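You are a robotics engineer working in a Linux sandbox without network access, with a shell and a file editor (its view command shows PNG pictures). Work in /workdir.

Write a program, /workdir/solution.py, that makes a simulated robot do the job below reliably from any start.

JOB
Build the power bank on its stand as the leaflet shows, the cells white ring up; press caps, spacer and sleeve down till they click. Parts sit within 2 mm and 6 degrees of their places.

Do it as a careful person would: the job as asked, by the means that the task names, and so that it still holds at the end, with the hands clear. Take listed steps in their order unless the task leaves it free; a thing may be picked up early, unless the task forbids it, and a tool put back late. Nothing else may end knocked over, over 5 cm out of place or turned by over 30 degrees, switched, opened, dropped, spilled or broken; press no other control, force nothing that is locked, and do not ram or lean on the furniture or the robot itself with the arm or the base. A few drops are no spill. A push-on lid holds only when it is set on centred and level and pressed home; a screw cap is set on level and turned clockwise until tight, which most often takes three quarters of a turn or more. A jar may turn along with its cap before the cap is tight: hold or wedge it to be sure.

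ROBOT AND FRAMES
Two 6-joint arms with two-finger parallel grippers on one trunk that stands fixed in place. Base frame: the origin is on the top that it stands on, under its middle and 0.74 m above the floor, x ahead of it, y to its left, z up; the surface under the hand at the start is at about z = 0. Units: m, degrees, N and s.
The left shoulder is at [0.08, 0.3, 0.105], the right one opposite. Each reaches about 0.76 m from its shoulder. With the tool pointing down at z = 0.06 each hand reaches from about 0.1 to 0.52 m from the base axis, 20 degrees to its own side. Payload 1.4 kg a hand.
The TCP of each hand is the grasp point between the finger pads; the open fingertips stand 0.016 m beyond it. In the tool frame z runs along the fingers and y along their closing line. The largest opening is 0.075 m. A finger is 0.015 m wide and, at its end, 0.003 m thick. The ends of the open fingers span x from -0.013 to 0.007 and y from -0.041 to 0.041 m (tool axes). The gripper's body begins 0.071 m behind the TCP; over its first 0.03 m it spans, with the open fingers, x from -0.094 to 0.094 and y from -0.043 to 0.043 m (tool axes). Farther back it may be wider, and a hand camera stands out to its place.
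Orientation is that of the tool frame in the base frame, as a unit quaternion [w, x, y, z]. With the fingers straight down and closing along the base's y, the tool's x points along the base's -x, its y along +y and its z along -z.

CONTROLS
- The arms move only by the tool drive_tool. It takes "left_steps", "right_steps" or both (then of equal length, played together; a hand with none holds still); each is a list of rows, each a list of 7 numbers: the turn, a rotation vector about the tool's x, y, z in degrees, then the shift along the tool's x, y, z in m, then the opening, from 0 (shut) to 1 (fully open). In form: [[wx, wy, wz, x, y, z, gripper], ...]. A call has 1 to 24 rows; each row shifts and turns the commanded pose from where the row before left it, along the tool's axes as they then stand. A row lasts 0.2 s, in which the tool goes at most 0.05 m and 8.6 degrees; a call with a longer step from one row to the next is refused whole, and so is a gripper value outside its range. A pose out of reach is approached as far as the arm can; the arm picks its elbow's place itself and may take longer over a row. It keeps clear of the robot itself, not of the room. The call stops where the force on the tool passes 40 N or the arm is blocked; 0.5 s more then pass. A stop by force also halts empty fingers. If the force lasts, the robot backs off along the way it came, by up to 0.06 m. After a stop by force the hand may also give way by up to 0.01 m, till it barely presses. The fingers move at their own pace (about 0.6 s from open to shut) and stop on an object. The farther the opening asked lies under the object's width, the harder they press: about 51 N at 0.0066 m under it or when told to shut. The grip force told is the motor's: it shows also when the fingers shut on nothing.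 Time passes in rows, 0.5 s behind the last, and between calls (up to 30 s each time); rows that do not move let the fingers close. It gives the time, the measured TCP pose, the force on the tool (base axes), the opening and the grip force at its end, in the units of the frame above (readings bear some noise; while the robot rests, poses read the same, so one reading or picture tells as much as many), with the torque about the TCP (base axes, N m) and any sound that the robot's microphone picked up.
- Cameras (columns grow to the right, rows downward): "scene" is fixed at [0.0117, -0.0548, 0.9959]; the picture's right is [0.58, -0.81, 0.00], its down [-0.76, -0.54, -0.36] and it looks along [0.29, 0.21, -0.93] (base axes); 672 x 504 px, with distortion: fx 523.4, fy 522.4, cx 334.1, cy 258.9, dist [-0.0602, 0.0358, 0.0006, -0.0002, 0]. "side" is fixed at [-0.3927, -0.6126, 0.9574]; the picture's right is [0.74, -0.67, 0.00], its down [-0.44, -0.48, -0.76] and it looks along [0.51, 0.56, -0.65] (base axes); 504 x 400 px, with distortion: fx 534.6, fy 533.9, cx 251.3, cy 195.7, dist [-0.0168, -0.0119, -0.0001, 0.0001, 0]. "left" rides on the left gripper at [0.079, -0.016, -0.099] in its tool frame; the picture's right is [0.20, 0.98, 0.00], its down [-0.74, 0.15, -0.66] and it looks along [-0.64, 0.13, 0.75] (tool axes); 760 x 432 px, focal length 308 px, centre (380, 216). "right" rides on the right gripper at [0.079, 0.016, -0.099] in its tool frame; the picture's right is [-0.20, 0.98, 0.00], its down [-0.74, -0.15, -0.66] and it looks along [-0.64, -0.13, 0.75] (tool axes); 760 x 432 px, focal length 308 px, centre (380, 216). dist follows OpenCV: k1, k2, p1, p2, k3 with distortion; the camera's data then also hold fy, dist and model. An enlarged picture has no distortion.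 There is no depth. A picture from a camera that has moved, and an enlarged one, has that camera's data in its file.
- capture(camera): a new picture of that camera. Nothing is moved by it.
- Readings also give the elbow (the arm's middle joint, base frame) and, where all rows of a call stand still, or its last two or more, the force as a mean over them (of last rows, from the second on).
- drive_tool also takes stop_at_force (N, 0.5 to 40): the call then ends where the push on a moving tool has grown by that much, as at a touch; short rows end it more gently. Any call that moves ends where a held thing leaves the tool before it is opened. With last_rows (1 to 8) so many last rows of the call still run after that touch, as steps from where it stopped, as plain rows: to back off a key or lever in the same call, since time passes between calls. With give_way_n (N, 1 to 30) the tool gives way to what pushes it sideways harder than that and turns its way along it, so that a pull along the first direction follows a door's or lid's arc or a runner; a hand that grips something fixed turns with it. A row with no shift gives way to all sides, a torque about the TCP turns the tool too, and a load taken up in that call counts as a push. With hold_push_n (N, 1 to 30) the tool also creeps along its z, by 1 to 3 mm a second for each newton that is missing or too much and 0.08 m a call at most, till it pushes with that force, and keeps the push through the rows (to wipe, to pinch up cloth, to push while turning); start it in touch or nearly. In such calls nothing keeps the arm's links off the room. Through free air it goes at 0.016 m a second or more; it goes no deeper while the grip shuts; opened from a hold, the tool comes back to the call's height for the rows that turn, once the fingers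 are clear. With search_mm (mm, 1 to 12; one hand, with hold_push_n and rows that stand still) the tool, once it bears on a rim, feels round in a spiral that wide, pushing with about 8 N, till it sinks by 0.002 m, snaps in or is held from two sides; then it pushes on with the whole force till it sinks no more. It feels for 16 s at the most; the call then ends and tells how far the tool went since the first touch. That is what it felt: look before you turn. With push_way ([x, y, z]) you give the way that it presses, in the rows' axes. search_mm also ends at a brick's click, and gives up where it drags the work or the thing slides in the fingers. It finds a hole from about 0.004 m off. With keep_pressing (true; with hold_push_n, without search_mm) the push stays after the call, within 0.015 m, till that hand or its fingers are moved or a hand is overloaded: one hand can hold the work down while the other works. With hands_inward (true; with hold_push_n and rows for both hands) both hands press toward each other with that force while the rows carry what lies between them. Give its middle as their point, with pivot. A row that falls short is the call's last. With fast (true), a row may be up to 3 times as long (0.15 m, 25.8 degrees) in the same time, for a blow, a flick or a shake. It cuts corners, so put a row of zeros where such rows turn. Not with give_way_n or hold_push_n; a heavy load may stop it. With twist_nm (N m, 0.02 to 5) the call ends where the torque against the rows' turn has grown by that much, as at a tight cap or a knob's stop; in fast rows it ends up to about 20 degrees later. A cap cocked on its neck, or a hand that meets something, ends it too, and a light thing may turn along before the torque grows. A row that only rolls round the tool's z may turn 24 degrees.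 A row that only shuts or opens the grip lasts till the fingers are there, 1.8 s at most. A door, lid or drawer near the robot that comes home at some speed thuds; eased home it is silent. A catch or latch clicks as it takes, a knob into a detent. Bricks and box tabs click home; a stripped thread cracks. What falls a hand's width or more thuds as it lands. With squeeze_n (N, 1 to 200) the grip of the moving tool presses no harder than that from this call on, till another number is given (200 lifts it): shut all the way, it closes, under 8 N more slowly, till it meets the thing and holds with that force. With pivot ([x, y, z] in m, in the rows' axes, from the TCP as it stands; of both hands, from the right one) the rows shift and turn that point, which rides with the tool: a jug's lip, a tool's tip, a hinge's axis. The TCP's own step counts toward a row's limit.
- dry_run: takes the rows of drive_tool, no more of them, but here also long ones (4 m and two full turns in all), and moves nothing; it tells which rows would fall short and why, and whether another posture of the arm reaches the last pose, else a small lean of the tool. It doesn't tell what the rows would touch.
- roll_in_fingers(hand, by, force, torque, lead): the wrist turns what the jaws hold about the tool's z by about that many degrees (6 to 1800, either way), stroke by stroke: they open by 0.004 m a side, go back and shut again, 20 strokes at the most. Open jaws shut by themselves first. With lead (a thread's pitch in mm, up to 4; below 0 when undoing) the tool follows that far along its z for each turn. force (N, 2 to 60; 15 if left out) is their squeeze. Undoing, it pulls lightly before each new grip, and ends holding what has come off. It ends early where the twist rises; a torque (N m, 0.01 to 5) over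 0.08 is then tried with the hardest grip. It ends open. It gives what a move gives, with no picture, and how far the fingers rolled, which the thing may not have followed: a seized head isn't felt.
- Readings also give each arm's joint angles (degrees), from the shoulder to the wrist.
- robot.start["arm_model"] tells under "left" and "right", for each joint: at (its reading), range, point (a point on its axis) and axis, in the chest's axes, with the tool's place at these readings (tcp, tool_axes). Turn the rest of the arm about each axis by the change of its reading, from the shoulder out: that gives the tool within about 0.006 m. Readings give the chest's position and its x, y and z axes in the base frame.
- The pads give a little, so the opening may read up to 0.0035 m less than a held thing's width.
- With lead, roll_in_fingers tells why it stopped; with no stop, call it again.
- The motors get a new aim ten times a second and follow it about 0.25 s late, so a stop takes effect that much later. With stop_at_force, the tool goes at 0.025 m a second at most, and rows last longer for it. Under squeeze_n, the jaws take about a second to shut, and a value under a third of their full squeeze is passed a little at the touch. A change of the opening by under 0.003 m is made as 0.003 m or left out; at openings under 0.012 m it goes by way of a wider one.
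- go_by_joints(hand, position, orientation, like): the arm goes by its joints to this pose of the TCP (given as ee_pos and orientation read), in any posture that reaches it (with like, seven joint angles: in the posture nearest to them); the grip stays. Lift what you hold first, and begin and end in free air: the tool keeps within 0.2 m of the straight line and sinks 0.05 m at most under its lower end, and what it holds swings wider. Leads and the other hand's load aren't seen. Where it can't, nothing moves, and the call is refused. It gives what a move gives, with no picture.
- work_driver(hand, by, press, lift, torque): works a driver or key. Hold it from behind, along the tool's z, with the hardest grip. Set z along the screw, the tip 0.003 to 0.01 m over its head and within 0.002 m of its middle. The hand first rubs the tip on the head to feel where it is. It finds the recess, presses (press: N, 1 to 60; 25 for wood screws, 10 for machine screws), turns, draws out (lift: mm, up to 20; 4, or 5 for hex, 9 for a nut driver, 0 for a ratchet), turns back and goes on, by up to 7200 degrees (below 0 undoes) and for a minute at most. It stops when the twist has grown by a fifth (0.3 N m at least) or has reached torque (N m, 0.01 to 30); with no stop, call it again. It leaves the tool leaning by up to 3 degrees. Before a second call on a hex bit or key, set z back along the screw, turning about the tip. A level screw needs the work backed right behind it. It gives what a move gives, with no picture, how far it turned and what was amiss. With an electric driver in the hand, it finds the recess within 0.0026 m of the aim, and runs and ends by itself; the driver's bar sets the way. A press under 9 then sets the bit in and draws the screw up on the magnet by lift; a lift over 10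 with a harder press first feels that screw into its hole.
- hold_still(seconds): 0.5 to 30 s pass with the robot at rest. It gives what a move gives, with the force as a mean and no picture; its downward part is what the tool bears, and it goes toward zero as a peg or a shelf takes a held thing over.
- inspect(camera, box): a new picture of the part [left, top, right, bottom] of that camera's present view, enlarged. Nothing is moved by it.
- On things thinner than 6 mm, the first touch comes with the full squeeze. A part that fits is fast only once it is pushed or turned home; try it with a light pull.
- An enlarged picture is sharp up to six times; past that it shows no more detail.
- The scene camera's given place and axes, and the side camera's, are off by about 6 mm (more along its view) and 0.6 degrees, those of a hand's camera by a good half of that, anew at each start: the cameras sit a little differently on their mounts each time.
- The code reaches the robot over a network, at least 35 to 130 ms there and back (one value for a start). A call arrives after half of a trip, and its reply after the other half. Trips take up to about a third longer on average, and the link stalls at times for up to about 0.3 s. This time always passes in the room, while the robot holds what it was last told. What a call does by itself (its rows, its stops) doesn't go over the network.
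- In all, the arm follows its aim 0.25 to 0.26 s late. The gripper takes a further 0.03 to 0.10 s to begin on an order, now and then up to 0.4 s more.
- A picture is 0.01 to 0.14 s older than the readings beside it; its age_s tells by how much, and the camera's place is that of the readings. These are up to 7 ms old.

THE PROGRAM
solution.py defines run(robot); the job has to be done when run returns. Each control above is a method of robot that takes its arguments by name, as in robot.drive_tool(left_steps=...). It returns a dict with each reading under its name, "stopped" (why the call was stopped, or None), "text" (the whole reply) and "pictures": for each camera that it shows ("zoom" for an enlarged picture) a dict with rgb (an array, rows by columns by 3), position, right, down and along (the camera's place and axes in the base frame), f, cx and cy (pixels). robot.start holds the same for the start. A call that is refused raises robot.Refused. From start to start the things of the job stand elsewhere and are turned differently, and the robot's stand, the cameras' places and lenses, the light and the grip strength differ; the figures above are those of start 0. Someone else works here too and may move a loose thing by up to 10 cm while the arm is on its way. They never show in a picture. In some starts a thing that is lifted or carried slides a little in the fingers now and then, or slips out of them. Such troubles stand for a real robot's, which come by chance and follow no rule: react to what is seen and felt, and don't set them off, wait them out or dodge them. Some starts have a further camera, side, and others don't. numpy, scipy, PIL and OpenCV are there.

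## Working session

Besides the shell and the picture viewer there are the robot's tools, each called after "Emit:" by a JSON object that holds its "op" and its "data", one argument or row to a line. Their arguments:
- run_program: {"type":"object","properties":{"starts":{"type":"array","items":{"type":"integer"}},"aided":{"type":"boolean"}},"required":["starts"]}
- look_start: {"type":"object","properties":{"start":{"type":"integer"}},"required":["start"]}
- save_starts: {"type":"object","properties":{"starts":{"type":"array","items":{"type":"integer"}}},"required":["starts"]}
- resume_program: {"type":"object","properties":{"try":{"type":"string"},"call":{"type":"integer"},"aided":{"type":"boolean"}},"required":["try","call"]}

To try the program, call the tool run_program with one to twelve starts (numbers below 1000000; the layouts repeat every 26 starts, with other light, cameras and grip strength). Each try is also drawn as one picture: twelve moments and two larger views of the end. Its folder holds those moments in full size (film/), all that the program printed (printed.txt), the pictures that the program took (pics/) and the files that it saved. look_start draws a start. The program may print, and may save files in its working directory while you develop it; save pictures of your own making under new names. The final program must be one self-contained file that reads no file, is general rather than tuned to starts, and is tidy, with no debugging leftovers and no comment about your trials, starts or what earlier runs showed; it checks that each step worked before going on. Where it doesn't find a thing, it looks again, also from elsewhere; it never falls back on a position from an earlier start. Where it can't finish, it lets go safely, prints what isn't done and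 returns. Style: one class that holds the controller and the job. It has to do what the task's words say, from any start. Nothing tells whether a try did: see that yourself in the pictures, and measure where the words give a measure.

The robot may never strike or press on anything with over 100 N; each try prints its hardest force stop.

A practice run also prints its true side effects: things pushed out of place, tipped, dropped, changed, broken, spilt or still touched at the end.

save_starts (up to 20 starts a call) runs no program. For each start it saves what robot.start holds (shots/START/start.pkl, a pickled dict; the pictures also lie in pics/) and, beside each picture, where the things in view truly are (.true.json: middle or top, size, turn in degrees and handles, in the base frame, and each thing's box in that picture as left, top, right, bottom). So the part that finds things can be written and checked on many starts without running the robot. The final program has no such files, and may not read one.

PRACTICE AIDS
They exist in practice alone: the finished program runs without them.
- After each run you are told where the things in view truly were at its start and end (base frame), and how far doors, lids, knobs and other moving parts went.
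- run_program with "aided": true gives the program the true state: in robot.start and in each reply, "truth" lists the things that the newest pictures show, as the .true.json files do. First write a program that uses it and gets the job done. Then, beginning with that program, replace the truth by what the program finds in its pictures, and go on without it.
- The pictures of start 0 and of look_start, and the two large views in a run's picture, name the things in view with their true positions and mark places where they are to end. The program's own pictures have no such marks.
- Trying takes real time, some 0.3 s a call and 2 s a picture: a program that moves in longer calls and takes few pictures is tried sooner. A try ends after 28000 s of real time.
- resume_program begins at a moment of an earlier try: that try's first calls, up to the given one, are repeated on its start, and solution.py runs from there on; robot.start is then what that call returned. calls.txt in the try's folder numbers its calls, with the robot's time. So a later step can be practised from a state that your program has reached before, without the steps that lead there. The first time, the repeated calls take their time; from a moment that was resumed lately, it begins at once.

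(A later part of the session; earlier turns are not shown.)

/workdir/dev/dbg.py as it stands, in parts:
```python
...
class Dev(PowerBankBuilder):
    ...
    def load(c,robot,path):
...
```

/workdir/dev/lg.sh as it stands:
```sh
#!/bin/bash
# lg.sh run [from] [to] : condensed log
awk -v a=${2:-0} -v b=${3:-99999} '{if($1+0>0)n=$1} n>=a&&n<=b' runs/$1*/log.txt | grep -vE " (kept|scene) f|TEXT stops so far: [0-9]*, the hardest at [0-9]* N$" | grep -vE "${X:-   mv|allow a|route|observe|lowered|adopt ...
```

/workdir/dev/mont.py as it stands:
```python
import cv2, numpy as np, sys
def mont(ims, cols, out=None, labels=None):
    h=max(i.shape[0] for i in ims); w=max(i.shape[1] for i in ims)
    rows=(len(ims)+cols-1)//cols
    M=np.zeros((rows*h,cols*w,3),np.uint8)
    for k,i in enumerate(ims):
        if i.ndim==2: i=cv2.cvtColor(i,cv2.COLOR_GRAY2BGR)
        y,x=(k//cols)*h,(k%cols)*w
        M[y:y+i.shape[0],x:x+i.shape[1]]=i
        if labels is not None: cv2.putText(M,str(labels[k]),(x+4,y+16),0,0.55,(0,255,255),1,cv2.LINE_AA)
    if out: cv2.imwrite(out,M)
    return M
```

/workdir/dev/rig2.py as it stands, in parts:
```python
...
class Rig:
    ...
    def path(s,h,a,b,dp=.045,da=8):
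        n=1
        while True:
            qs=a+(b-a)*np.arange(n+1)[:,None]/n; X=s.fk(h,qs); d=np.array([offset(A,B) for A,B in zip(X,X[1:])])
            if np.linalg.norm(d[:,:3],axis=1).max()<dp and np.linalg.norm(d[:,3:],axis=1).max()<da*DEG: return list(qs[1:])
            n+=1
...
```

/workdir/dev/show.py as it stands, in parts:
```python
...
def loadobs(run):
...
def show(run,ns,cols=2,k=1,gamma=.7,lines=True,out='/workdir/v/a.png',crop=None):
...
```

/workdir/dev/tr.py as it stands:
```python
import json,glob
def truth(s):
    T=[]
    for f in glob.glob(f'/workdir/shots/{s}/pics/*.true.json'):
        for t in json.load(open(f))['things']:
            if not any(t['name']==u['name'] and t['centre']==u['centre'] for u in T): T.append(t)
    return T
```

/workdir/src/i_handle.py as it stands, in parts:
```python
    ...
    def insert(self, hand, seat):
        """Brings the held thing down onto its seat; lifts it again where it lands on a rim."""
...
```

```bash
cd /workdir; cat src/d_vision.py
```

```text
# ---------------------------------------------------------------- pictures

TABLE_COLOUR = np.array([85.0, 125.0, 104.0], np.float32)


def table_gain(rgb):
    """Gains that bring the green table top to its usual colour; None where it doesn't show."""
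    r, g, b = (pixels := rgb[::4, ::4].reshape(-1, 3).astype(np.float32)).T
    table = pixels[(g > 1.3 * r) & (g > 1.06 * b) & (b > 1.05 * r) & (g < 2.6 * r) & (g > 40) & (g < 250)]
    if len(table) < 0.04 * len(pixels):
        return None
    lit = table[table[:, 1] >= np.median(table[:, 1])]
    return TABLE_COLOUR / np.median(lit, axis=0)


def camera_pose(picture):
    axes = np.c_[picture['right'], picture['down'], picture['along']]
    return frame(Rotation.from_matrix(axes).as_matrix(), picture['position'])


def pixels(view, points):
    """Where points in the camera's axes lie in the view."""
    return points[..., :2] / np.maximum(points[..., 2:], 1e-3) * view.f + view.centre


def rays(view, where):
    where = (np.asarray(where, float) - view.centre) / view.f
    return np.concatenate([where, np.ones_like(where[..., :1])], -1)


def inside(view, where, border=0):
    height, width = view.image.shape[:2]
    return np.all((where >= border) & (where <= [width - 1 - border, height - 1 - border]), -1)


def sample(image, where):
    where = np.asarray(where, np.float32)
    return cv2.remap(image, where[..., 0], where[..., 1], cv2.INTER_LINEAR, borderMode=cv2.BORDER_REPLICATE)


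def shrunk(view, factor):
    if factor <= 1:
        return view
    image = cv2.resize(view.image, None, fx=1 / factor, fy=1 / factor, interpolation=cv2.INTER_AREA)
    return Record(image=image, f=view.f / factor, centre=(view.centre + 0.5) / factor - 0.5)


def cropped(view, where, margin):
    low = np.maximum(where.min(0) - margin, 0).astype(int)
    high = (where.max(0) + margin).astype(int)
    return Record(image=view.image[low[1]:high[1], low[0]:high[0]], f=view.f, centre=view.centre - low)


def outline(view, X, shape, step, blockers=()):
    """Points on the edges that the shape shows from pose X in the camera's axes, about a step of pixels
    apart, with their outward normals in the picture, their colour weights and the share that is in sight.
    Blockers are (pose in the camera's axes, model, margin)."""
    eye = inv(X)[:3, 3]
    lines = [(points, weights, k, True) for k, (points, weights) in enumerate(shape.bodies) if weights]
    lines += [(points, weights, 0, False) for points, weights in shape.loops if eye[2] > points[0, 2]]
    found = []
    for points, weights, owner, hull in lines:
        seen = apply(X, points)
        where = pixels(view, seen)
        a = cv2.convexHull(where.astype(np.float32), returnPoints=False)[:, 0] if hull else np.arange(len(points))
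        b = np.roll(a, -1)
        along = where[b] - where[a]
        length = np.linalg.norm(along, axis=1) + 1e-9
        count = int(np.clip(length.sum() / step, 10, 400))
        run = (np.arange(count) + 0.5) * length.sum() / count
        k = np.searchsorted(np.cumsum(length), run)
        t = 1 + (run - np.cumsum(length)[k]) / length[k]
        t = (t * seen[a[k], 2] / (t * seen[a[k], 2] + (1 - t) * seen[b[k], 2]))[:, None]
        sense = np.sign(np.sum(where[a, 0] * where[b, 1] - where[a, 1] * where[b, 0]))
        found.append(np.c_[points[a[k]] * (1 - t) + points[b[k]] * t, sense * unit(along[k])[:, ::-1] * [1, -1],
                           np.tile(weights, (count, 1)), np.full(count, owner)])
    found = np.vstack(found)
    points, owner = found[:, :3], found[:, 8]
    shown = np.ones(len(points), bool)
    for k, bounds in enumerate(shape.bounds):
        shown &= (owner == k) | ~hidden(eye, points + unit(eye - points) * MM, bounds, 0.15 * MM)
    seen = apply(X, points)
    clear = shown & inside(view, pixels(view, seen), 4) & (seen[:, 2] > 0.02)
    for Y, other, margin in blockers:
        ends = apply(inv(Y), seen - unit(seen) * (2.5 * margin + 0.5 * MM))
        for bounds in other.bounds:
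            clear &= ~hidden(inv(Y)[:3, 3], ends, bounds, margin)
    found = found[clear]
    return found[:, :3], found[:, 3:5], found[:, 5:8], clear.sum() / max(shown.sum(), 1)


def edge_offsets(view, where, normals, weights, reach):
    """How far along each normal the best edge of the wanted colour lies, and whether there is one."""
    steps = np.arange(-reach - 3, reach + 4)
    line = where[:, None] + steps[None, :, None] * normals[:, None]
    aside = 1.5 * (normals[:, ::-1] * [-1, 1])[:, None]
    profile = np.einsum('ijk,ik->ij', sum(sample(view.image, line + k * aside) for k in (-1, 0, 1)) / 3, weights)
    fall = (profile[:, :-4] + 2 * profile[:, 1:-3] - 2 * profile[:, 3:-1] - profile[:, 4:]) / 6
    steps = steps[3:-3]
    peak = (fall[:, 1:-1] >= fall[:, :-2]) & (fall[:, 1:-1] >= fall[:, 2:])
    score = np.where(peak, fall[:, 1:-1] * np.exp(-0.5 * (steps / (0.8 * reach)) ** 2), -1)
    i, j = np.arange(len(where)), score.argmax(1)
    before, best, after = fall[i, j], fall[i, j + 1], fall[i, j + 2]
    fine = np.clip(0.5 * (before - after) / np.minimum(before - 2 * best + after, -1e-6), -0.5, 0.5)
    return steps[j] + fine, (score[i, j] > 0) & (best > 3)


def pixel_rates(view, X, points, normals):
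    """How far edge points move along their normals in the picture as the pose is nudged."""
    seen = apply(X, points)
    g = np.c_[normals, -np.sum(normals * seen[:, :2], 1) / seen[:, 2]] * view.f / seen[:, 2:] @ X[:3, :3]
    return np.c_[g, np.cross(points, g)]


def rough_pose(view, X, shape, prior, blockers):
    """The best match of the outline among poses that the prior allows, and the step of that search in pixels."""
    middle = (shape.low + shape.high) / 2
    rates = pixel_rates(view, X, np.tile(middle, (2, 1)), np.eye(2))
    scatter = rates @ prior @ rates.T
    reach = min(3 * np.sqrt(np.linalg.eigvalsh(scatter)[-1]) + 3, 300)
    factor = max(1.0, reach / 18)
    small = shrunk(view, factor)
    smooth = cv2.GaussianBlur(small.image, (0, 0), 0.9)
    slopes = [cv2.Sobel(smooth, -1, 1, 0) / -8, cv2.Sobel(smooth, -1, 0, 1) / -8]
    span = np.arange(-round(reach / factor), round(reach / factor) + 1)
    moves = np.stack(np.meshgrid(span, span), -1).reshape(-1, 2)
    unlikely = 0.02 * np.sum(moves @ np.linalg.inv(scatter / factor ** 2 + np.eye(2)) * moves, 1)
    toward = unit(X[:3, :3].T @ apply(X, middle))
    radius = (shape.high - shape.low)[:2].max() / 2 * small.f / X[2, 3]

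    def tries(sigma):
        count = min(int(2.5 * sigma * radius / 2 + 0.5), 5)
        return np.linspace(-2.5 * sigma, 2.5 * sigma, 2 * count + 1) if count else [0.0]

    best = (-np.inf, X, moves[0] * 0)
    for yaw, scale in itertools.product(tries(np.sqrt(prior[5, 5])),
                                        tries(np.sqrt(toward @ prior[:3, :3] @ toward) / X[2, 3])):
        Y = nudge(X, np.r_[toward * scale * X[2, 3], 0, 0, yaw])
        points, normals, weights, _ = outline(small, Y, shape, max(2, radius / 9), blockers)
        if len(points) < 6:
            continue
        where = pixels(small, apply(Y, points))[:, None] + moves
        score = np.zeros(len(moves))
        for w in np.unique(weights, axis=0):
            these = np.all(weights == w, 1)
            fall = sum(sample(slope @ w.astype(np.float32), where[these]) * normals[these, k, None]
                       for k, slope in enumerate(slopes))
            score += np.clip(fall, -3, 6).sum(0)
        score = score / len(points) - unlikely
        if score.max() > best[0]:
            best = (score.max(), Y, moves[score.argmax()])
    _, Y, move = best
    ray = unit(apply(Y, middle))
    swing = frame(rot(np.cross(ray, unit(rays(small, pixels(small, ray) + move)))))
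    d = offset(X, Y) + prior @ rates.T @ np.linalg.solve(scatter + 1e-3 * np.eye(2), move * factor)
    Z = nudge(X, d)
    Z[:3, 3] += unit(apply(swing @ Y, middle)) * np.linalg.norm(apply(Z, middle)) - apply(Z, middle)
    return Z, factor


def fit_pose(view, X, shape, prior, blockers=()):
    """Fits the shape's edges to the view, starting from the expected pose X with its covariance.
    Gives the pose, the information that the picture holds about it, its pull against the expectation,
    the matched share of the edges in sight, and the share that is in sight; None where next to nothing is."""
    points, normals, _, _ = outline(view, X, shape, 12, blockers)
    if len(points) < 5:
        return None
    rates = pixel_rates(view, X, points, normals)
    reach = 2.5 * np.sqrt(np.sum(rates @ prior * rates, 1).mean())
    view = cropped(view, pixels(view, apply(X, shape.corners)), 3 * reach + 20)
    Y = X
    if reach > 9:
        Y, factor = rough_pose(view, X, shape, prior, blockers)
        reach = 4 * factor
    stiffness = np.linalg.inv(prior)
    for reach in (max(reach, 4), max(reach / 1.5, 4), max(reach / 2.5, 3), max(reach / 4, 3), 3):
        level = shrunk(view, reach / 7)
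        reach = int(round(min(reach, 7)))
        points, normals, weights, share = outline(level, Y, shape, 4, blockers)
        if len(points) < 8:
            return None
        where = pixels(level, apply(Y, points))
        offsets, good = edge_offsets(level, where, normals, weights, reach)
        goal = where + offsets[:, None] * normals
        for _ in range(3):
            miss = np.sum((goal - pixels(level, apply(Y, points))) * normals, 1)
            rates = pixel_rates(level, Y, points, normals)
            w = good / (1 + (miss / (0.35 * reach)) ** 2) ** 2 * min(1.0, 60 / len(points))
            information = rates.T @ (rates * w[:, None])
            Y = nudge(Y, np.linalg.solve(information + stiffness, rates.T @ (w * miss) + stiffness @ offset(Y, X)))
    close = max(1.2, 0.3 * MM * view.f / Y[2, 3])
    return Record(pose=Y, information=information, pull=stiffness @ offset(X, Y),
                  match=np.mean(good & (np.abs(miss) < close)), share=share, count=len(points))


def mosaic(whole, tiles, zoom):
    """One undistorted view from enlarged pictures of the same camera, evened out in brightness."""
    height, width = np.multiply(whole['rgb'].shape[:2], zoom)
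    view = Record(image=np.zeros((height, width, 3), np.float32), f=whole['f'] * zoom,
                  centre=np.array([whole['cx'], whole['cy']]) * zoom - 0.5)
    gain = table_gain(whole['rgb'])
    gain = np.ones(3) if gain is None else gain
    for tile in tiles:
        k = view.f / tile['f']
        move = np.c_[np.eye(2) * k, view.centre - k * (np.array([tile['cx'], tile['cy']]) - 0.5)]
        rgb = tile['rgb'].astype(np.float32)
        same = cv2.warpAffine(whole['rgb'], np.c_[np.eye(2) * zoom / k, (0.5 * (zoom - 1) - move[:, 2]) / k],
                              rgb.shape[1::-1], borderMode=cv2.BORDER_REPLICATE)
        rgb *= (gain * np.median((same[::6, ::6] + 1.0) / (rgb[::6, ::6] + 1.0))).astype(np.float32)
        cv2.warpAffine(rgb, move, (int(width), int(height)), view.image, borderMode=cv2.BORDER_TRANSPARENT)
    return view


# ---------------------------------------------------------------- finding things

# Ranges of log(red / green), log(blue / green) and brightness.
COLOURS = {
    'table': ((-0.56, -0.24), (-0.3, -0.09), (35, 255)),
    'card': ((0.03, 0.24), (-0.33, -0.1), (45, 230)),
    'stand': ((-0.17, -0.035), (0.02, 0.16), (50, 170)),
    'foot cap': ((-0.2, 0.2), (-0.25, 0.2), (0, 62)),
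    'plate': ((0.26, 0.65), (-0.55, -0.17), (60, 400)),
    'spacer': ((-0.1, 0.09), (-0.14, 0.02), (105, 400)),
    'cell': ((0.05, 0.8), (0.35, 1.3), (35, 400)),
    'bridge': ((0.8, 2.5), (-0.45, 0.25), (55, 400)),
    'board': ((-1.3, -0.45), (-0.7, -0.31), (35, 200)),
    'sleeve': ((-1.6, -0.25), (0.17, 1.0), (25, 400)),
    'top cap': ((-0.07, 0.05), (-0.045, 0.06), (100, 400)),
    'dust cap': ((0.42, 1.0), (-1.6, -0.65), (70, 400)),
}
BENCH = np.array([[-0.1, -0.62], [0.64, 0.82]])


def coloured(view, *names):
    """Mask of the pixels that have one of the named colours."""
    if not hasattr(view, 'tints'):
        r, g, b = cv2.split(cv2.GaussianBlur(view.image, (0, 0), 0.8) + 1)
        view.tints = cv2.merge([np.log(r / g), np.log(b / g), np.maximum(np.maximum(r, g), b)])
    return np.any([cv2.inRange(view.tints, *np.transpose(COLOURS[name])) for name in names], 0)


def lookup(view, mask, points):
    """The mask's value at points given in the camera's axes; 0 outside the view."""
    scale = view.f / np.maximum(points[..., 2], 1e-3)
    u, v = (np.rint(points[..., k] * scale + view.centre[k]).astype(int) for k in (0, 1))
    within = (u >= 0) & (v >= 0) & (u < mask.shape[1]) & (v < mask.shape[0]) & (points[..., 2] > 0.02)
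    return within & mask[v * within, u * within]


def lying(shape):
    """The pose of a thing that lies on its side, about its middle; a cell keeps its y level."""
    over = turn(EY, np.pi / 2) if shape is MODELS['cell'] else turn(EX, np.pi / 2)
    return shift(z=shape.high[1]) @ over @ shift(z=-shape.high[2] / 2)


def print_lean(image):
    """By how much the line of print in the upper half of a white label is taller than that in the lower one."""
    white = (image[..., 0] > 0.7 * image[..., 2]).astype(np.uint8)
    white = cv2.morphologyEx(cv2.morphologyEx(white, cv2.MORPH_CLOSE, np.ones((9, 9))), cv2.MORPH_OPEN, np.ones((21, 21)))
    rows, columns = np.flatnonzero(white.sum(1) > 120), np.flatnonzero(white.sum(0) > 40)
    if len(rows) < 40 or len(columns) < 120:
        return 0.0
    paper = image[rows[4]:rows[-4], columns[8]:columns[-8]].mean(2)
    ink = paper.std(1)
    inked = np.clip((ink - ink.min()) / np.ptp(ink) * 4 - 1, 0, 1)
    return np.sum(inked * np.linspace(1, -1, len(ink))) / len(ink)


def likely_places(view, eye, kind, rest, count):
    """Poses at which the thing's colour fills its outline and the bench shows round it, best first."""
    to_camera = inv(eye)
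    corners = apply(rest, MODELS[kind].corners)
    low, high = corners.min(0), corners.max(0)
    size = (high - low)[:2] / 2
    heights = (0.8 * high[2], 0.45 * high[2]) if high[2] > 0.04 else (high[2],)
    scale = view.f / max(eye[2, 3], 0.1)
    kernel = cv2.getStructuringElement(cv2.MORPH_ELLIPSE, (2 * int(scale * min(0.013, size.min() * 1.15)) + 1,) * 2)
    ground, tinted = coloured(view, 'table', 'card'), coloured(view, kind)
    if kind == 'cell':  # from above, little but its white top shows
        own = (cv2.dilate(tinted.astype(np.uint8), kernel) > 0) & ~ground
    else:
        speck = np.ones((1, 1) if kind == 'spacer' else (2, 2), np.uint8)
        own = cv2.morphologyEx(cv2.morphologyEx(tinted.astype(np.uint8), cv2.MORPH_OPEN, speck), cv2.MORPH_CLOSE, kernel) > 0
    way = rays(view, np.argwhere(own[::2, ::2])[:, ::-1] * 2) @ eye[:3, :3].T
    way = way[way[:, 2] < -0.1]
    pitch = np.clip(size.min() / 3, 3 * MM, 7 * MM)
    spots = np.rint((eye[:2, 3] + way[:, :2] * (heights[0] - eye[2, 3]) / way[:, 2:]) / pitch)
    spots = np.unique(spots @ [1, 1j]) * pitch
    spots = np.c_[spots.real, spots.imag, np.zeros(len(spots))]
    spots = spots[np.all((spots[:, :2] > BENCH[0]) & (spots[:, :2] < BENCH[1]), 1)]
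    square = np.stack(np.meshgrid(np.linspace(-0.85, 0.85, 6), np.linspace(-0.7, 0.7, 3)), -1).reshape(-1, 2)
    border = np.array([(x, y) for x in np.linspace(-1, 1, 5) for y in (-1, 0, 1) if max(abs(x), abs(y)) == 1])
    within = np.vstack([np.c_[square * size, np.full(len(square), z)] for z in heights])
    around = [np.c_[border * (size + 7 * MM), np.full(len(border), z)] for z in (low[2], high[2])]
    yaws = np.arange(0, np.pi, 10 * DEG) if size.max() > 1.2 * size.min() else np.zeros(1)
    scores = np.zeros((len(spots), len(yaws)))
    middles = apply(to_camera, spots)[:, None].astype(np.float32)
    for k, yaw in enumerate(yaws):
        R = to_camera[:3, :3] @ rot(EZ * yaw)
        clear = np.any([lookup(view, ground, middles + ring @ R.T) for ring in around], 0).mean(1)
        some = clear > 0.3
        spill = np.all([lookup(view, tinted, middles[some] + ring @ R.T) for ring in around], 0).mean(1)
        scores[some, k] = (lookup(view, own, middles[some] + within @ R.T).mean(1) - spill) * (0.3 + 0.7 * clear[some])
    places = []
    while len(places) < count and scores.size and scores.max() > 0.3:
        i, k = np.unravel_index(scores.argmax(), scores.shape)
        places.append(flat(*spots[i], yaws[k]) @ rest)
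        scores[np.linalg.norm(spots - spots[i], axis=1) < max(size.max(), 0.017)] = 0
    return places
```

```bash
cd /workdir; cat dev/show.py; ls runs/034_start1 runs/034_start1/film runs/034_start1/pics | head -80; for s in 4 1 9 17; do ls runs/034_start$s/view*.jpg | tail -4; done
```

```text
from ana import *
def loadobs(run):
    O=[]
    with open(glob.glob(f'/workdir/runs/{run}*/obs.pkl')[0] if '/' not in run else run+'/obs.pkl','rb') as f:
        while True:
            try: O.append(pickle.load(f))
            except EOFError: break
    d=os.path.dirname(f.name)
    for o in O: o['dir']=d
    return O
def oview(o): return Record(image=cv2.imread(o['dir']+'/view%03d.jpg'%o['id'])[...,::-1].astype(np.float32)/.8,f=o['f'],centre=o['centre'])
def oblock(o): return [(Y,MODELS[k] if isinstance(k,str) else jaws(k) if i==0 else MODELS['foot cap'],g) for i,(Y,k,g) in enumerate(o['blockers'])]
def show(run,ns,cols=2,k=1,gamma=.7,lines=True,out='/workdir/v/a.png',crop=None):
    O=loadobs(run); ims=[]
    for n in ns:
        L=[o for o in O if o['n']==n and o['kind'] in MODELS]; v=oview(L[0]); L=[o for o in L if o['id']==L[0]['id']]
        im=draw(v,[],k,gamma)
        for o in L if lines else []:
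            X=o['fit'].pose if o['fit'] else o['Z']; P=outline(v,X,MODELS[o['kind']],5/k,oblock(o))[0]
            for p in np.round((pixels(v,apply(X,P))+.5)*k-.5).astype(int): im[p[1],p[0]]=(0,255,255) if o['good'] else (0,0,255)
        if crop: im=im[int(crop[1]*k):int(crop[3]*k),int(crop[0]*k):int(crop[2]*k)]
        ims.append(im)
    mont(ims,cols,out,ns)
if __name__=='__main__':
    a=sys.argv; show(a[1],[int(x) for x in a[2].split(',')],**eval('dict(%s)'%(a[3] if len(a)>3 else '')))
runs/034_start1:
calls.txt
film
film.png
log.txt
moves.pkl
obs.pkl
pics
printed.txt
solution.py
state_search36.pkl
state_survey.pkl
view000.jpg
view001.jpg
view002.jpg
view003.jpg
view004.jpg
view005.jpg
view006.jpg

runs/034_start1/film:
00_0s.png
01_7s.png
02_9s.png
03_9s.png
04_15s.png
05_15s.png
06_31s.png
07_37s.png
08_43s.png
09_43s.png
10_50s.png
11_50s.png

runs/034_start1/pics:
000_left.json
000_left.png
000_right.json
000_right.png
000_scene.json
000_scene.png
000_side.json
000_side.png
003_zoom.json
003_zoom.png
004_zoom.json
004_zoom.png
008_zoom.json
008_zoom.png
009_zoom.json
009_zoom.png
012_zoom.json
012_zoom.png
013_zoom.json
013_zoom.png
014_scene.json
014_scene.png
015_zoom.json
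015_zoom.png
016_zoom.json
016_zoom.png
017_zoom.json
017_zoom.png
018_zoom.json
018_zoom.png
019_zoom.json
019_zoom.png
020_zoom.json
020_zoom.png
021_zoom.json
021_zoom.png
022_zoom.json
022_zoom.png
023_zoom.json
023_zoom.png
027_zoom.json
027_zoom.png
028_zoom.json
028_zoom.png
029_scene.json
runs/034_start4/view004.jpg
runs/034_start4/view005.jpg
runs/034_start4/view006.jpg
runs/034_start4/view007.jpg
runs/034_start1/view003.jpg
runs/034_start1/view004.jpg
runs/034_start1/view005.jpg
runs/034_start1/view006.jpg
runs/034_start9/view003.jpg
runs/034_start9/view004.jpg
runs/034_start9/view005.jpg
runs/034_start9/view006.jpg
runs/034_start17/view002.jpg
runs/034_start17/view003.jpg
runs/034_start17/view004.jpg
runs/034_start17/view005.jpg
```

```bash
cd /workdir; export OMP_NUM_THREADS=1; cat > /tmp/m.py <<'E'
import sys; sys.path.insert(0,'/workdir/dev')
from show import *
ims=[]
for run,ns in (('034_start4',[42,44]),('034_start1',[41,43]),('034_start9',[42,44]),('034_start17',[39,42])):
    show(run,ns,out='/workdir/v/t.png'); ims.append(cv2.imread('/workdir/v/t.png'))
w=min(i.shape[1] for i in ims)
cv2.imwrite('/workdir/v/a.png',np.vstack([cv2.resize(i,(w,int(i.shape[0]*w/i.shape[1]))) for i in ims]))
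E
python3 /tmp/m.py; python3 -c "
import cv2; print(cv2.imread('/workdir/v/a.png').shape)"
```

```text
(400, 1280, 3)Traceback (most recent call last):
  File "/tmp/m.py", line 5, in <module>
    show(run,ns,out='/workdir/v/t.png'); ims.append(cv2.imread('/workdir/v/t.png'))
    ~~~~^^^^^^^^^^^^^^^^^^^^^^^^^^^^^^^
  File "/workdir/dev/show.py", line 16, in show
    L=[o for o in O if o['n']==n and o['kind'] in MODELS]; v=oview(L[0]); L=[o for o in L if o['id']==L[0]['id']]
                                                                   ~^^^
IndexError: list index out of range
```

View /workdir/v/a.png

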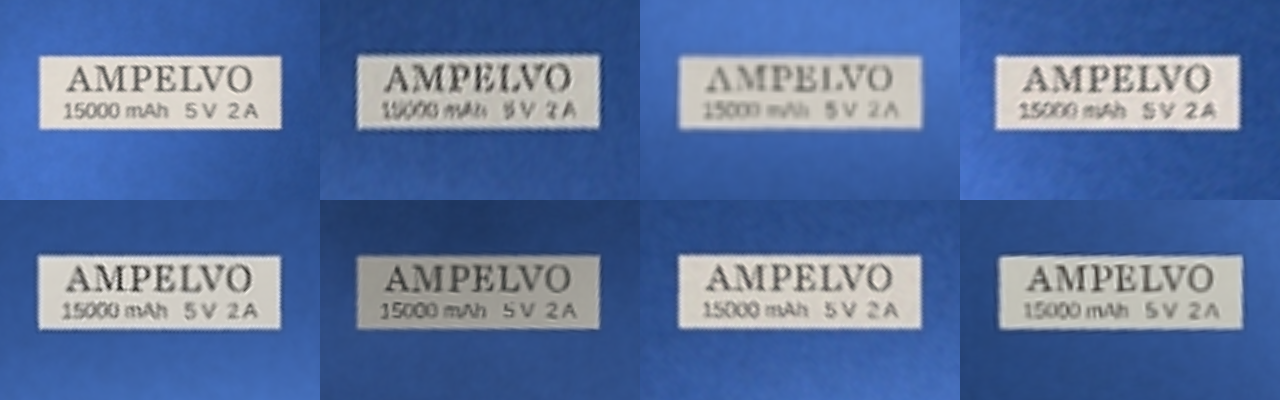

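```bash
cd /workdir; export OMP_NUM_THREADS=1; cat > /tmp/m.py <<'E'
import sys; sys.path.insert(0,'/workdir/dev')
from show import *
ims=[]
for run in ('034_start4','034_start1','034_start9','034_start17'):
    ns=sorted({o['n'] for o in loadobs(run+'/' if 0 else '/workdir/runs/'+run) if o['n']>39}); print(run,ns)
    ns=(ns*2)[:2]
    show('/workdir/runs/'+run,ns,out='/workdir/v/t.png'); ims.append(cv2.imread('/workdir/v/t.png'))
w=min(i.shape[1] for i in ims)
cv2.imwrite('/workdir/v/a.png',np.vstack([cv2.resize(i,(w,int(i.shape[0]*w/i.shape[1]))) for i in ims]))
E
python3 /tmp/m.py; sed -i "s#glob.glob(f'/workdir/runs/{run}\*/obs.pkl')\[0\]#sorted(glob.glob(f'/workdir/runs/{run}*/obs.pkl'),key=len)[0]#" dev/show.py; sed -i 's#runs/$1\*/log.txt#runs/$1/log.txt#' dev/lg.sh
```

```text
034_start4 [42, 44, 52]
034_start1 [41, 43]
034_start9 [42, 44]
034_start17 [42]
```

View /workdir/v/a.png

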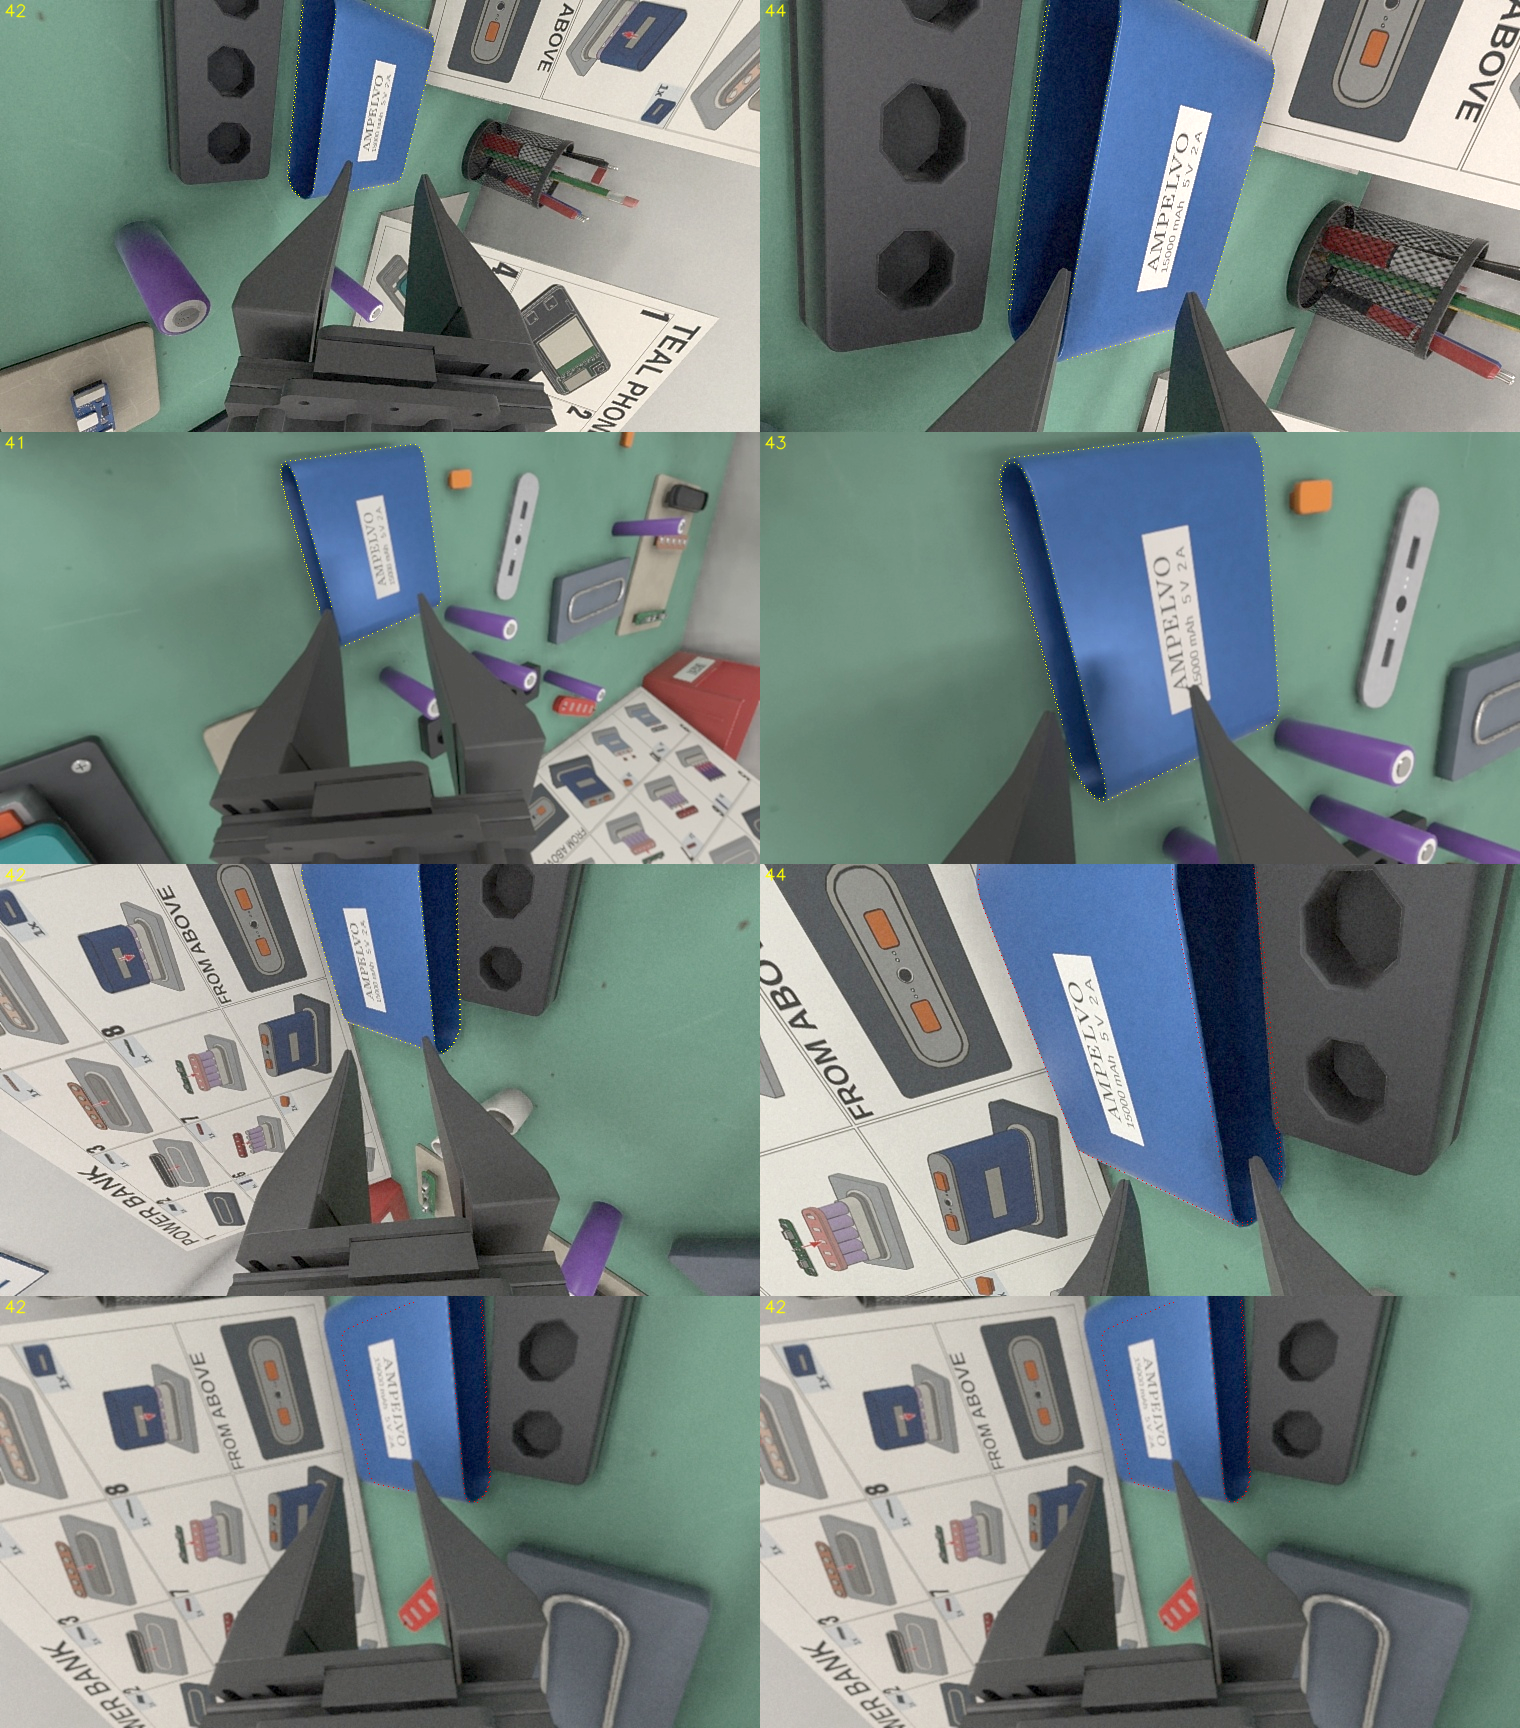

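```bash
cd /workdir; export OMP_NUM_THREADS=1; cat dev/lib.py; cat dev/mock.py; cat /tmp/t.py; cat > /tmp/m.py <<'E'
import sys; sys.path.insert(0,'/workdir/dev')
from show import *
for run in ('033_start7','033_start21','033_start3','033_start10'):
  O=[o for o in loadobs('/workdir/runs/'+run) if o['kind']=='sleeve' and o['good'] and o['n']>36]
  print(run,[(o['n'],int(inv(o['fit'].pose)[1,3]*1e3)) for o in O])
E
python3 /tmp/m.py
```

```text
import glob,pickle,time,sys
import linecache
_src=''.join(open(_f).read() for _f in sorted(glob.glob('/workdir/src/*.py'))); linecache.cache['ALL']=(len(_src),None,_src.splitlines(True),'ALL'); exec(compile(_src,'ALL','exec'))
np.set_printoptions(precision=3,suppress=True,linewidth=200)
from mont import mont
from tr import truth
KIND={'steel assembly stand':'stand','black foot cap':'foot cap','copper contact plate':'plate','white cell spacer':'spacer','purple round cell':'cell','red cell bridge':'bridge','green charger board':'board','blue metal sleeve':'sleeve','grey top cap':'top cap','orange dust cap':'dust cap'}
def rpose(r,h):
    w,x,y,z=r[h+'_orientation']; return frame(Rotation.from_quat([x,y,z,w]).as_matrix(),r[h+'_ee_pos'])
def mkview(c,gain=None):
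    g=table_gain(c['rgb']) if gain is None else gain
    if g is None: g=np.ones(3,np.float32)
    return Record(image=c['rgb'].astype(np.float32)*g.astype(np.float32),f=c['f'],centre=np.array([c['cx'],c['cy']])-.5,pose=camera_pose(c),gain=g)
def draw(v,items,k=1,gamma=1):
    im=(255*np.clip(v.image[...,::-1]/255,0,1)**gamma).astype(np.uint8)
    if k!=1: im=cv2.resize(im,None,fx=k,fy=k,interpolation=cv2.INTER_CUBIC)
    im=np.ascontiguousarray(im)
    for it in items:
        X,sh=it[:2]; P=outline(v,X,sh,4/k,it[2] if len(it)>2 else ())[0]
        for p in np.round((pixels(v,apply(X,P))+.5)*k-.5).astype(int): im[p[1],p[0]]=(0,255,255)
    return im
def cropat(v,X,im,half,k=1):
    c=pixels(v,X[:3,3])*k; return cv2.getRectSubPix(im,(2*half[0],2*half[1]),(float(round(c[0])),float(round(c[1]))))
def tpose(t):
    k=KIND[t['name']]; x,y,z=t['centre']
    if k=='sleeve' and t['foot_top_z'][1]-t['foot_top_z'][0]<.05:
        return flat(x,y,.0147,t['yaw']*DEG)@turn(EX,np.pi/2)@shift(z=-.043)
    return flat(x,y,t['foot_top_z'][0],t['yaw']*DEG)
from ana import *
import dbg
dbg._log[0]=open('/tmp/mock.log','w')
import inspect
exec(inspect.getsource(inverse).replace('def inverse','def inverse2').replace('0.98','0.9999'))
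class Fake:
    Refused=KeyError
    def __init__(s,b):
        s.b=b; s.n=0; s.r=dict(b.reading); s.cmd={h.name:forward(h.base,h.aim) for h in b.hands}; s.q={h.name:h.read.copy() for h in b.hands}
    def go_by_joints(s,**kw): return dict(s.r,text='')
    def drive_tool(s,**kw):
        s.n+=1
        for h in BASES:
            rows=kw.get(h+'_steps',[]); assert len(rows)<=24
            for r in rows:
                assert np.linalg.norm(r[:3])<=8.6 and np.linalg.norm(r[3:6])<=.05 and 0<=r[6]<=1,r
                s.cmd[h]=nudge(s.cmd[h],np.r_[r[3:6],np.array(r[:3])*DEG]); c=inverse2(BASES[h],s.cmd[h])
                if not slack(c)>-1.5*DEG: LOG('OUT OF REACH',f2(c/DEG)); s.r['text']='out of reach'; s.cmd[h]=forward(BASES[h],s.q[h]); return dict(s.r)
                s.q[h]=np.clip(s.q[h],c-FRICTION,c+FRICTION); s.r['clock']+=.2
                s.r[h+'_width']=r[6]*.075 if r[6] else getattr(s.b,'expected',0)
            q=s.q[h]/DEG*SIGNS[h]+[0,0,90,0,90,0]; s.r[h+'_joint angles']=list(np.insert(q,2,0).round(1))
        s.r['text']=''; s.r['stopped']=None; return dict(s.r)
class Mock(Dev):
    def photograph(s,camera,things=()): s.robot.n+=1; return Record(camera=camera)
    def upside_down(s,t): return s.flipped(t)
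    def press(s,hand): s.clicks+=1
    def observe(s,view,thing,least=.6,moves=None): s.expect(view.camera,thing,s.relative(view.camera,thing)[0],.2,.2,.2,.2,.2,.2); return True
    def carve(s,v): pass
    def pick(s,hand,thing,*a,**k): s.expected=thing.part.width; return super().pick(hand,thing,*a,**k)
    def snap(s,t): pass
def mock(path):
    b=Mock.load(None,path); b.robot=Fake(b); return b
import sys; sys.path.insert(0,'/workdir/dev')
from mock import *
b=mock('/workdir/runs/032_start%s/state_survey.pkl'%sys.argv[1])
try: b.build()
except Trouble as e: print(e)
033_start7 [(319, -15), (321, -15), (329, -16), (333, -16), (335, -16), (337, -16), (339, -16), (341, -16), (350, -14), (360, -17), (362, -18), (364, -20), (366, -21), (368, -18), (371, -18), (428, -20)]
033_start21 [(324, -16), (326, -18), (337, -20), (341, -21), (343, -21), (345, -21), (347, -21), (356, -22), (370, -20), (372, -19), (374, -20), (376, -20), (379, -21), (382, -21), (390, -22)]
033_start3 []
033_start10 [(300, 15), (302, 15), (307, 16), (309, 16), (311, 16), (313, 16), (317, 16), (331, 17), (346, 14), (348, 17), (350, 18), (352, 17), (358, 14), (361, 14)]
```

```bash
cd /workdir; export OMP_NUM_THREADS=1; cat > /tmp/m.py <<'E'
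import sys,json; sys.path.insert(0,'/workdir/dev')
from lib import *
ims=[]
for s in (0,3,7,10,19,21,23,24):
  for cam in ('scene','side','left','right'):
    im=np.zeros((120,160,3),np.uint8)
    try:
        T=json.load(open(f'/workdir/shots/{s}/pics/000_{cam}.true.json'))
        T=T if isinstance(T,list) else T['things']
        t=[t for t in T if 'sleeve' in t['name']][0]; b=t['box']; I=cv2.imread(f'/workdir/shots/{s}/pics/000_{cam}.png')
        h=int(max(b[2]-b[0],(b[3]-b[1])*4/3))+10
        im=cv2.resize(cv2.getRectSubPix(I,(h,h*3//4),((b[0]+b[2])/2,(b[1]+b[3])/2)),(160,120),interpolation=cv2.INTER_CUBIC)
    except Exception as e: pass
    ims.append(im)
mont(ims,8,'/workdir/v/a.png')
E
python3 /tmp/m.py
```

```text
(no output)
```

View /workdir/v/a.png

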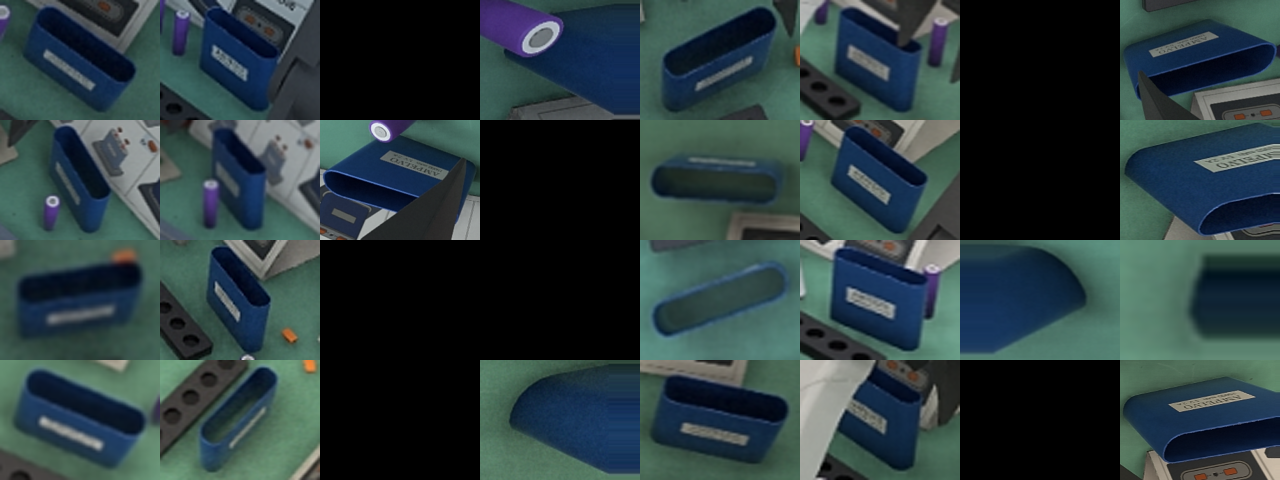

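```bash
cd /workdir; grep -l "left the tool" runs/*/log.txt runs/*/printed.txt 2>/dev/null; for f in $(grep -l "left the tool" runs/0[23]*/log.txt | grep -v 034); do echo == $f; grep -B3 -A2 "left the tool" $f | cut -c1-170; done; ls runs | tr '\n' ' '
```

```text
runs/027_start0/log.txt
runs/028_start0/log.txt
runs/033_start10/log.txt
runs/034_start1/log.txt
runs/034_start9/log.txt
runs/027_start0/printed.txt
runs/028_start0/printed.txt
runs/033_start10/printed.txt
runs/034_start1/printed.txt
runs/034_start9/printed.txt
== runs/027_start0/log.txt
342    mv l 6 t494 d [0.0 -1.2 -3.9 5.1 -0.0 0.0] miss [-0.00 0.58 -0.16 -0.02 0.00 0.00] F [0.1 -1.0 -1.8]
SNAP bridge 342
342 route left 0.0 [-1 33 -9 -39 3 2 -39 3 9]
   TEXT stopped in row 8 (left hand): the held thing left the tool; the commanded pose is now the measured one
343    mv l 29 t496 d [-37.5 -29.9 18.7 4.2 17.3 -134.7] miss [30.92 24.20 -15.97 -2.49 -14.45 111.53] F [2.1 -0.4 0.0]
== runs/028_start0/log.txt
366    mv l 8 t542 d [0.0 1.7 3.5 -4.8 -0.2 0.2] miss [-0.02 -0.17 0.04 -0.23 0.19 -0.10] F [0.6 0.6 0.6]
366 lowered [-0.87 -0.72 -0.65 0.23 -0.36 -0.08]
367 width board 18.60
   TEXT stopped in row 6 (left hand): the held thing left the tool; the commanded pose is now the measured one
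368    mv l 6 t546 d [0.0 -1.8 -3.7 5.5 0.0 0.0] miss [-0.00 0.07 -0.06 0.19 -0.00 0.00] F [0.4 -0.4 -1.4]
368 TROUBLE the left arm was stopped: stopped in row 6 (left hand): the held thing left the tool; the commanded pose is now the measured one
369 route left 0.0 [5 14 16 30 -8 13 30 -8 13]
370    mv l 9 t549 d [25.4 -22.1 -3.8 21.6 1.2 57.6] miss [0.40 -0.72 0.46 -0.04 0.20 -0.50] F [0.0 -0.6 -0.9]
== runs/033_start10/log.txt
   TEXT stops so far: 1, the hardest at 40 N
380    mv l 6 t665 d [0.0 0.2 -5.9 5.7 0.0 0.0] miss [-0.10 2.48 2.71 -1.59 0.00 -0.10] F [-2.1 1.4 -15.9]
380 route left 0.0 [-44 3 11 -44 0 8 -44 0 8]
   TEXT stops so far: 1, the hardest at 40 N | stopped in row 1 (left hand): the held thing left the tool; the commanded pose is now the measured one
381    mv l 3 t666 d [-0.1 -2.6 -2.7 1.8 0.5 -0.2] miss [-0.15 1.84 -0.51 -0.29 0.03 -0.22] F [1.6 -1.3 1.1]
381 TROUBLE the left arm was stopped: stopped in row 1 (left hand): the held thing left the tool; the commanded pose is now the measured one
   TEXT stops so far: 1, the hardest at 40 N
382 route left 0.0 [-44 2 8 30 -8 13 30 -8 13]
003_start1 004_start3 005_start3 006_start8 007_start8 008_start8 009_start8 010_start25 011_start25 012_start25 013_start25 013_start8 014_start26 014_start27 014_start28 014_start29 014_start30 014_start31 014_start32 014_start33 014_start34 014_start35 014_start36 014_start37 015_start0 016_start0 016_start19 017_start0 017_start19 018_start0 019_start0 019_start26 020_start0 021_start0 022_start0 023_start0 024_start0 025_start0 026_start0 027_start0 028_start0 029_start10 029_start21 029_start3 029_start7 030_start21 031_start21 032_start10 032_start21 032_start3 032_start7 033_start10 033_start21 033_start3 033_start7 034_start1 034_start17 034_start4 034_start9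 
```

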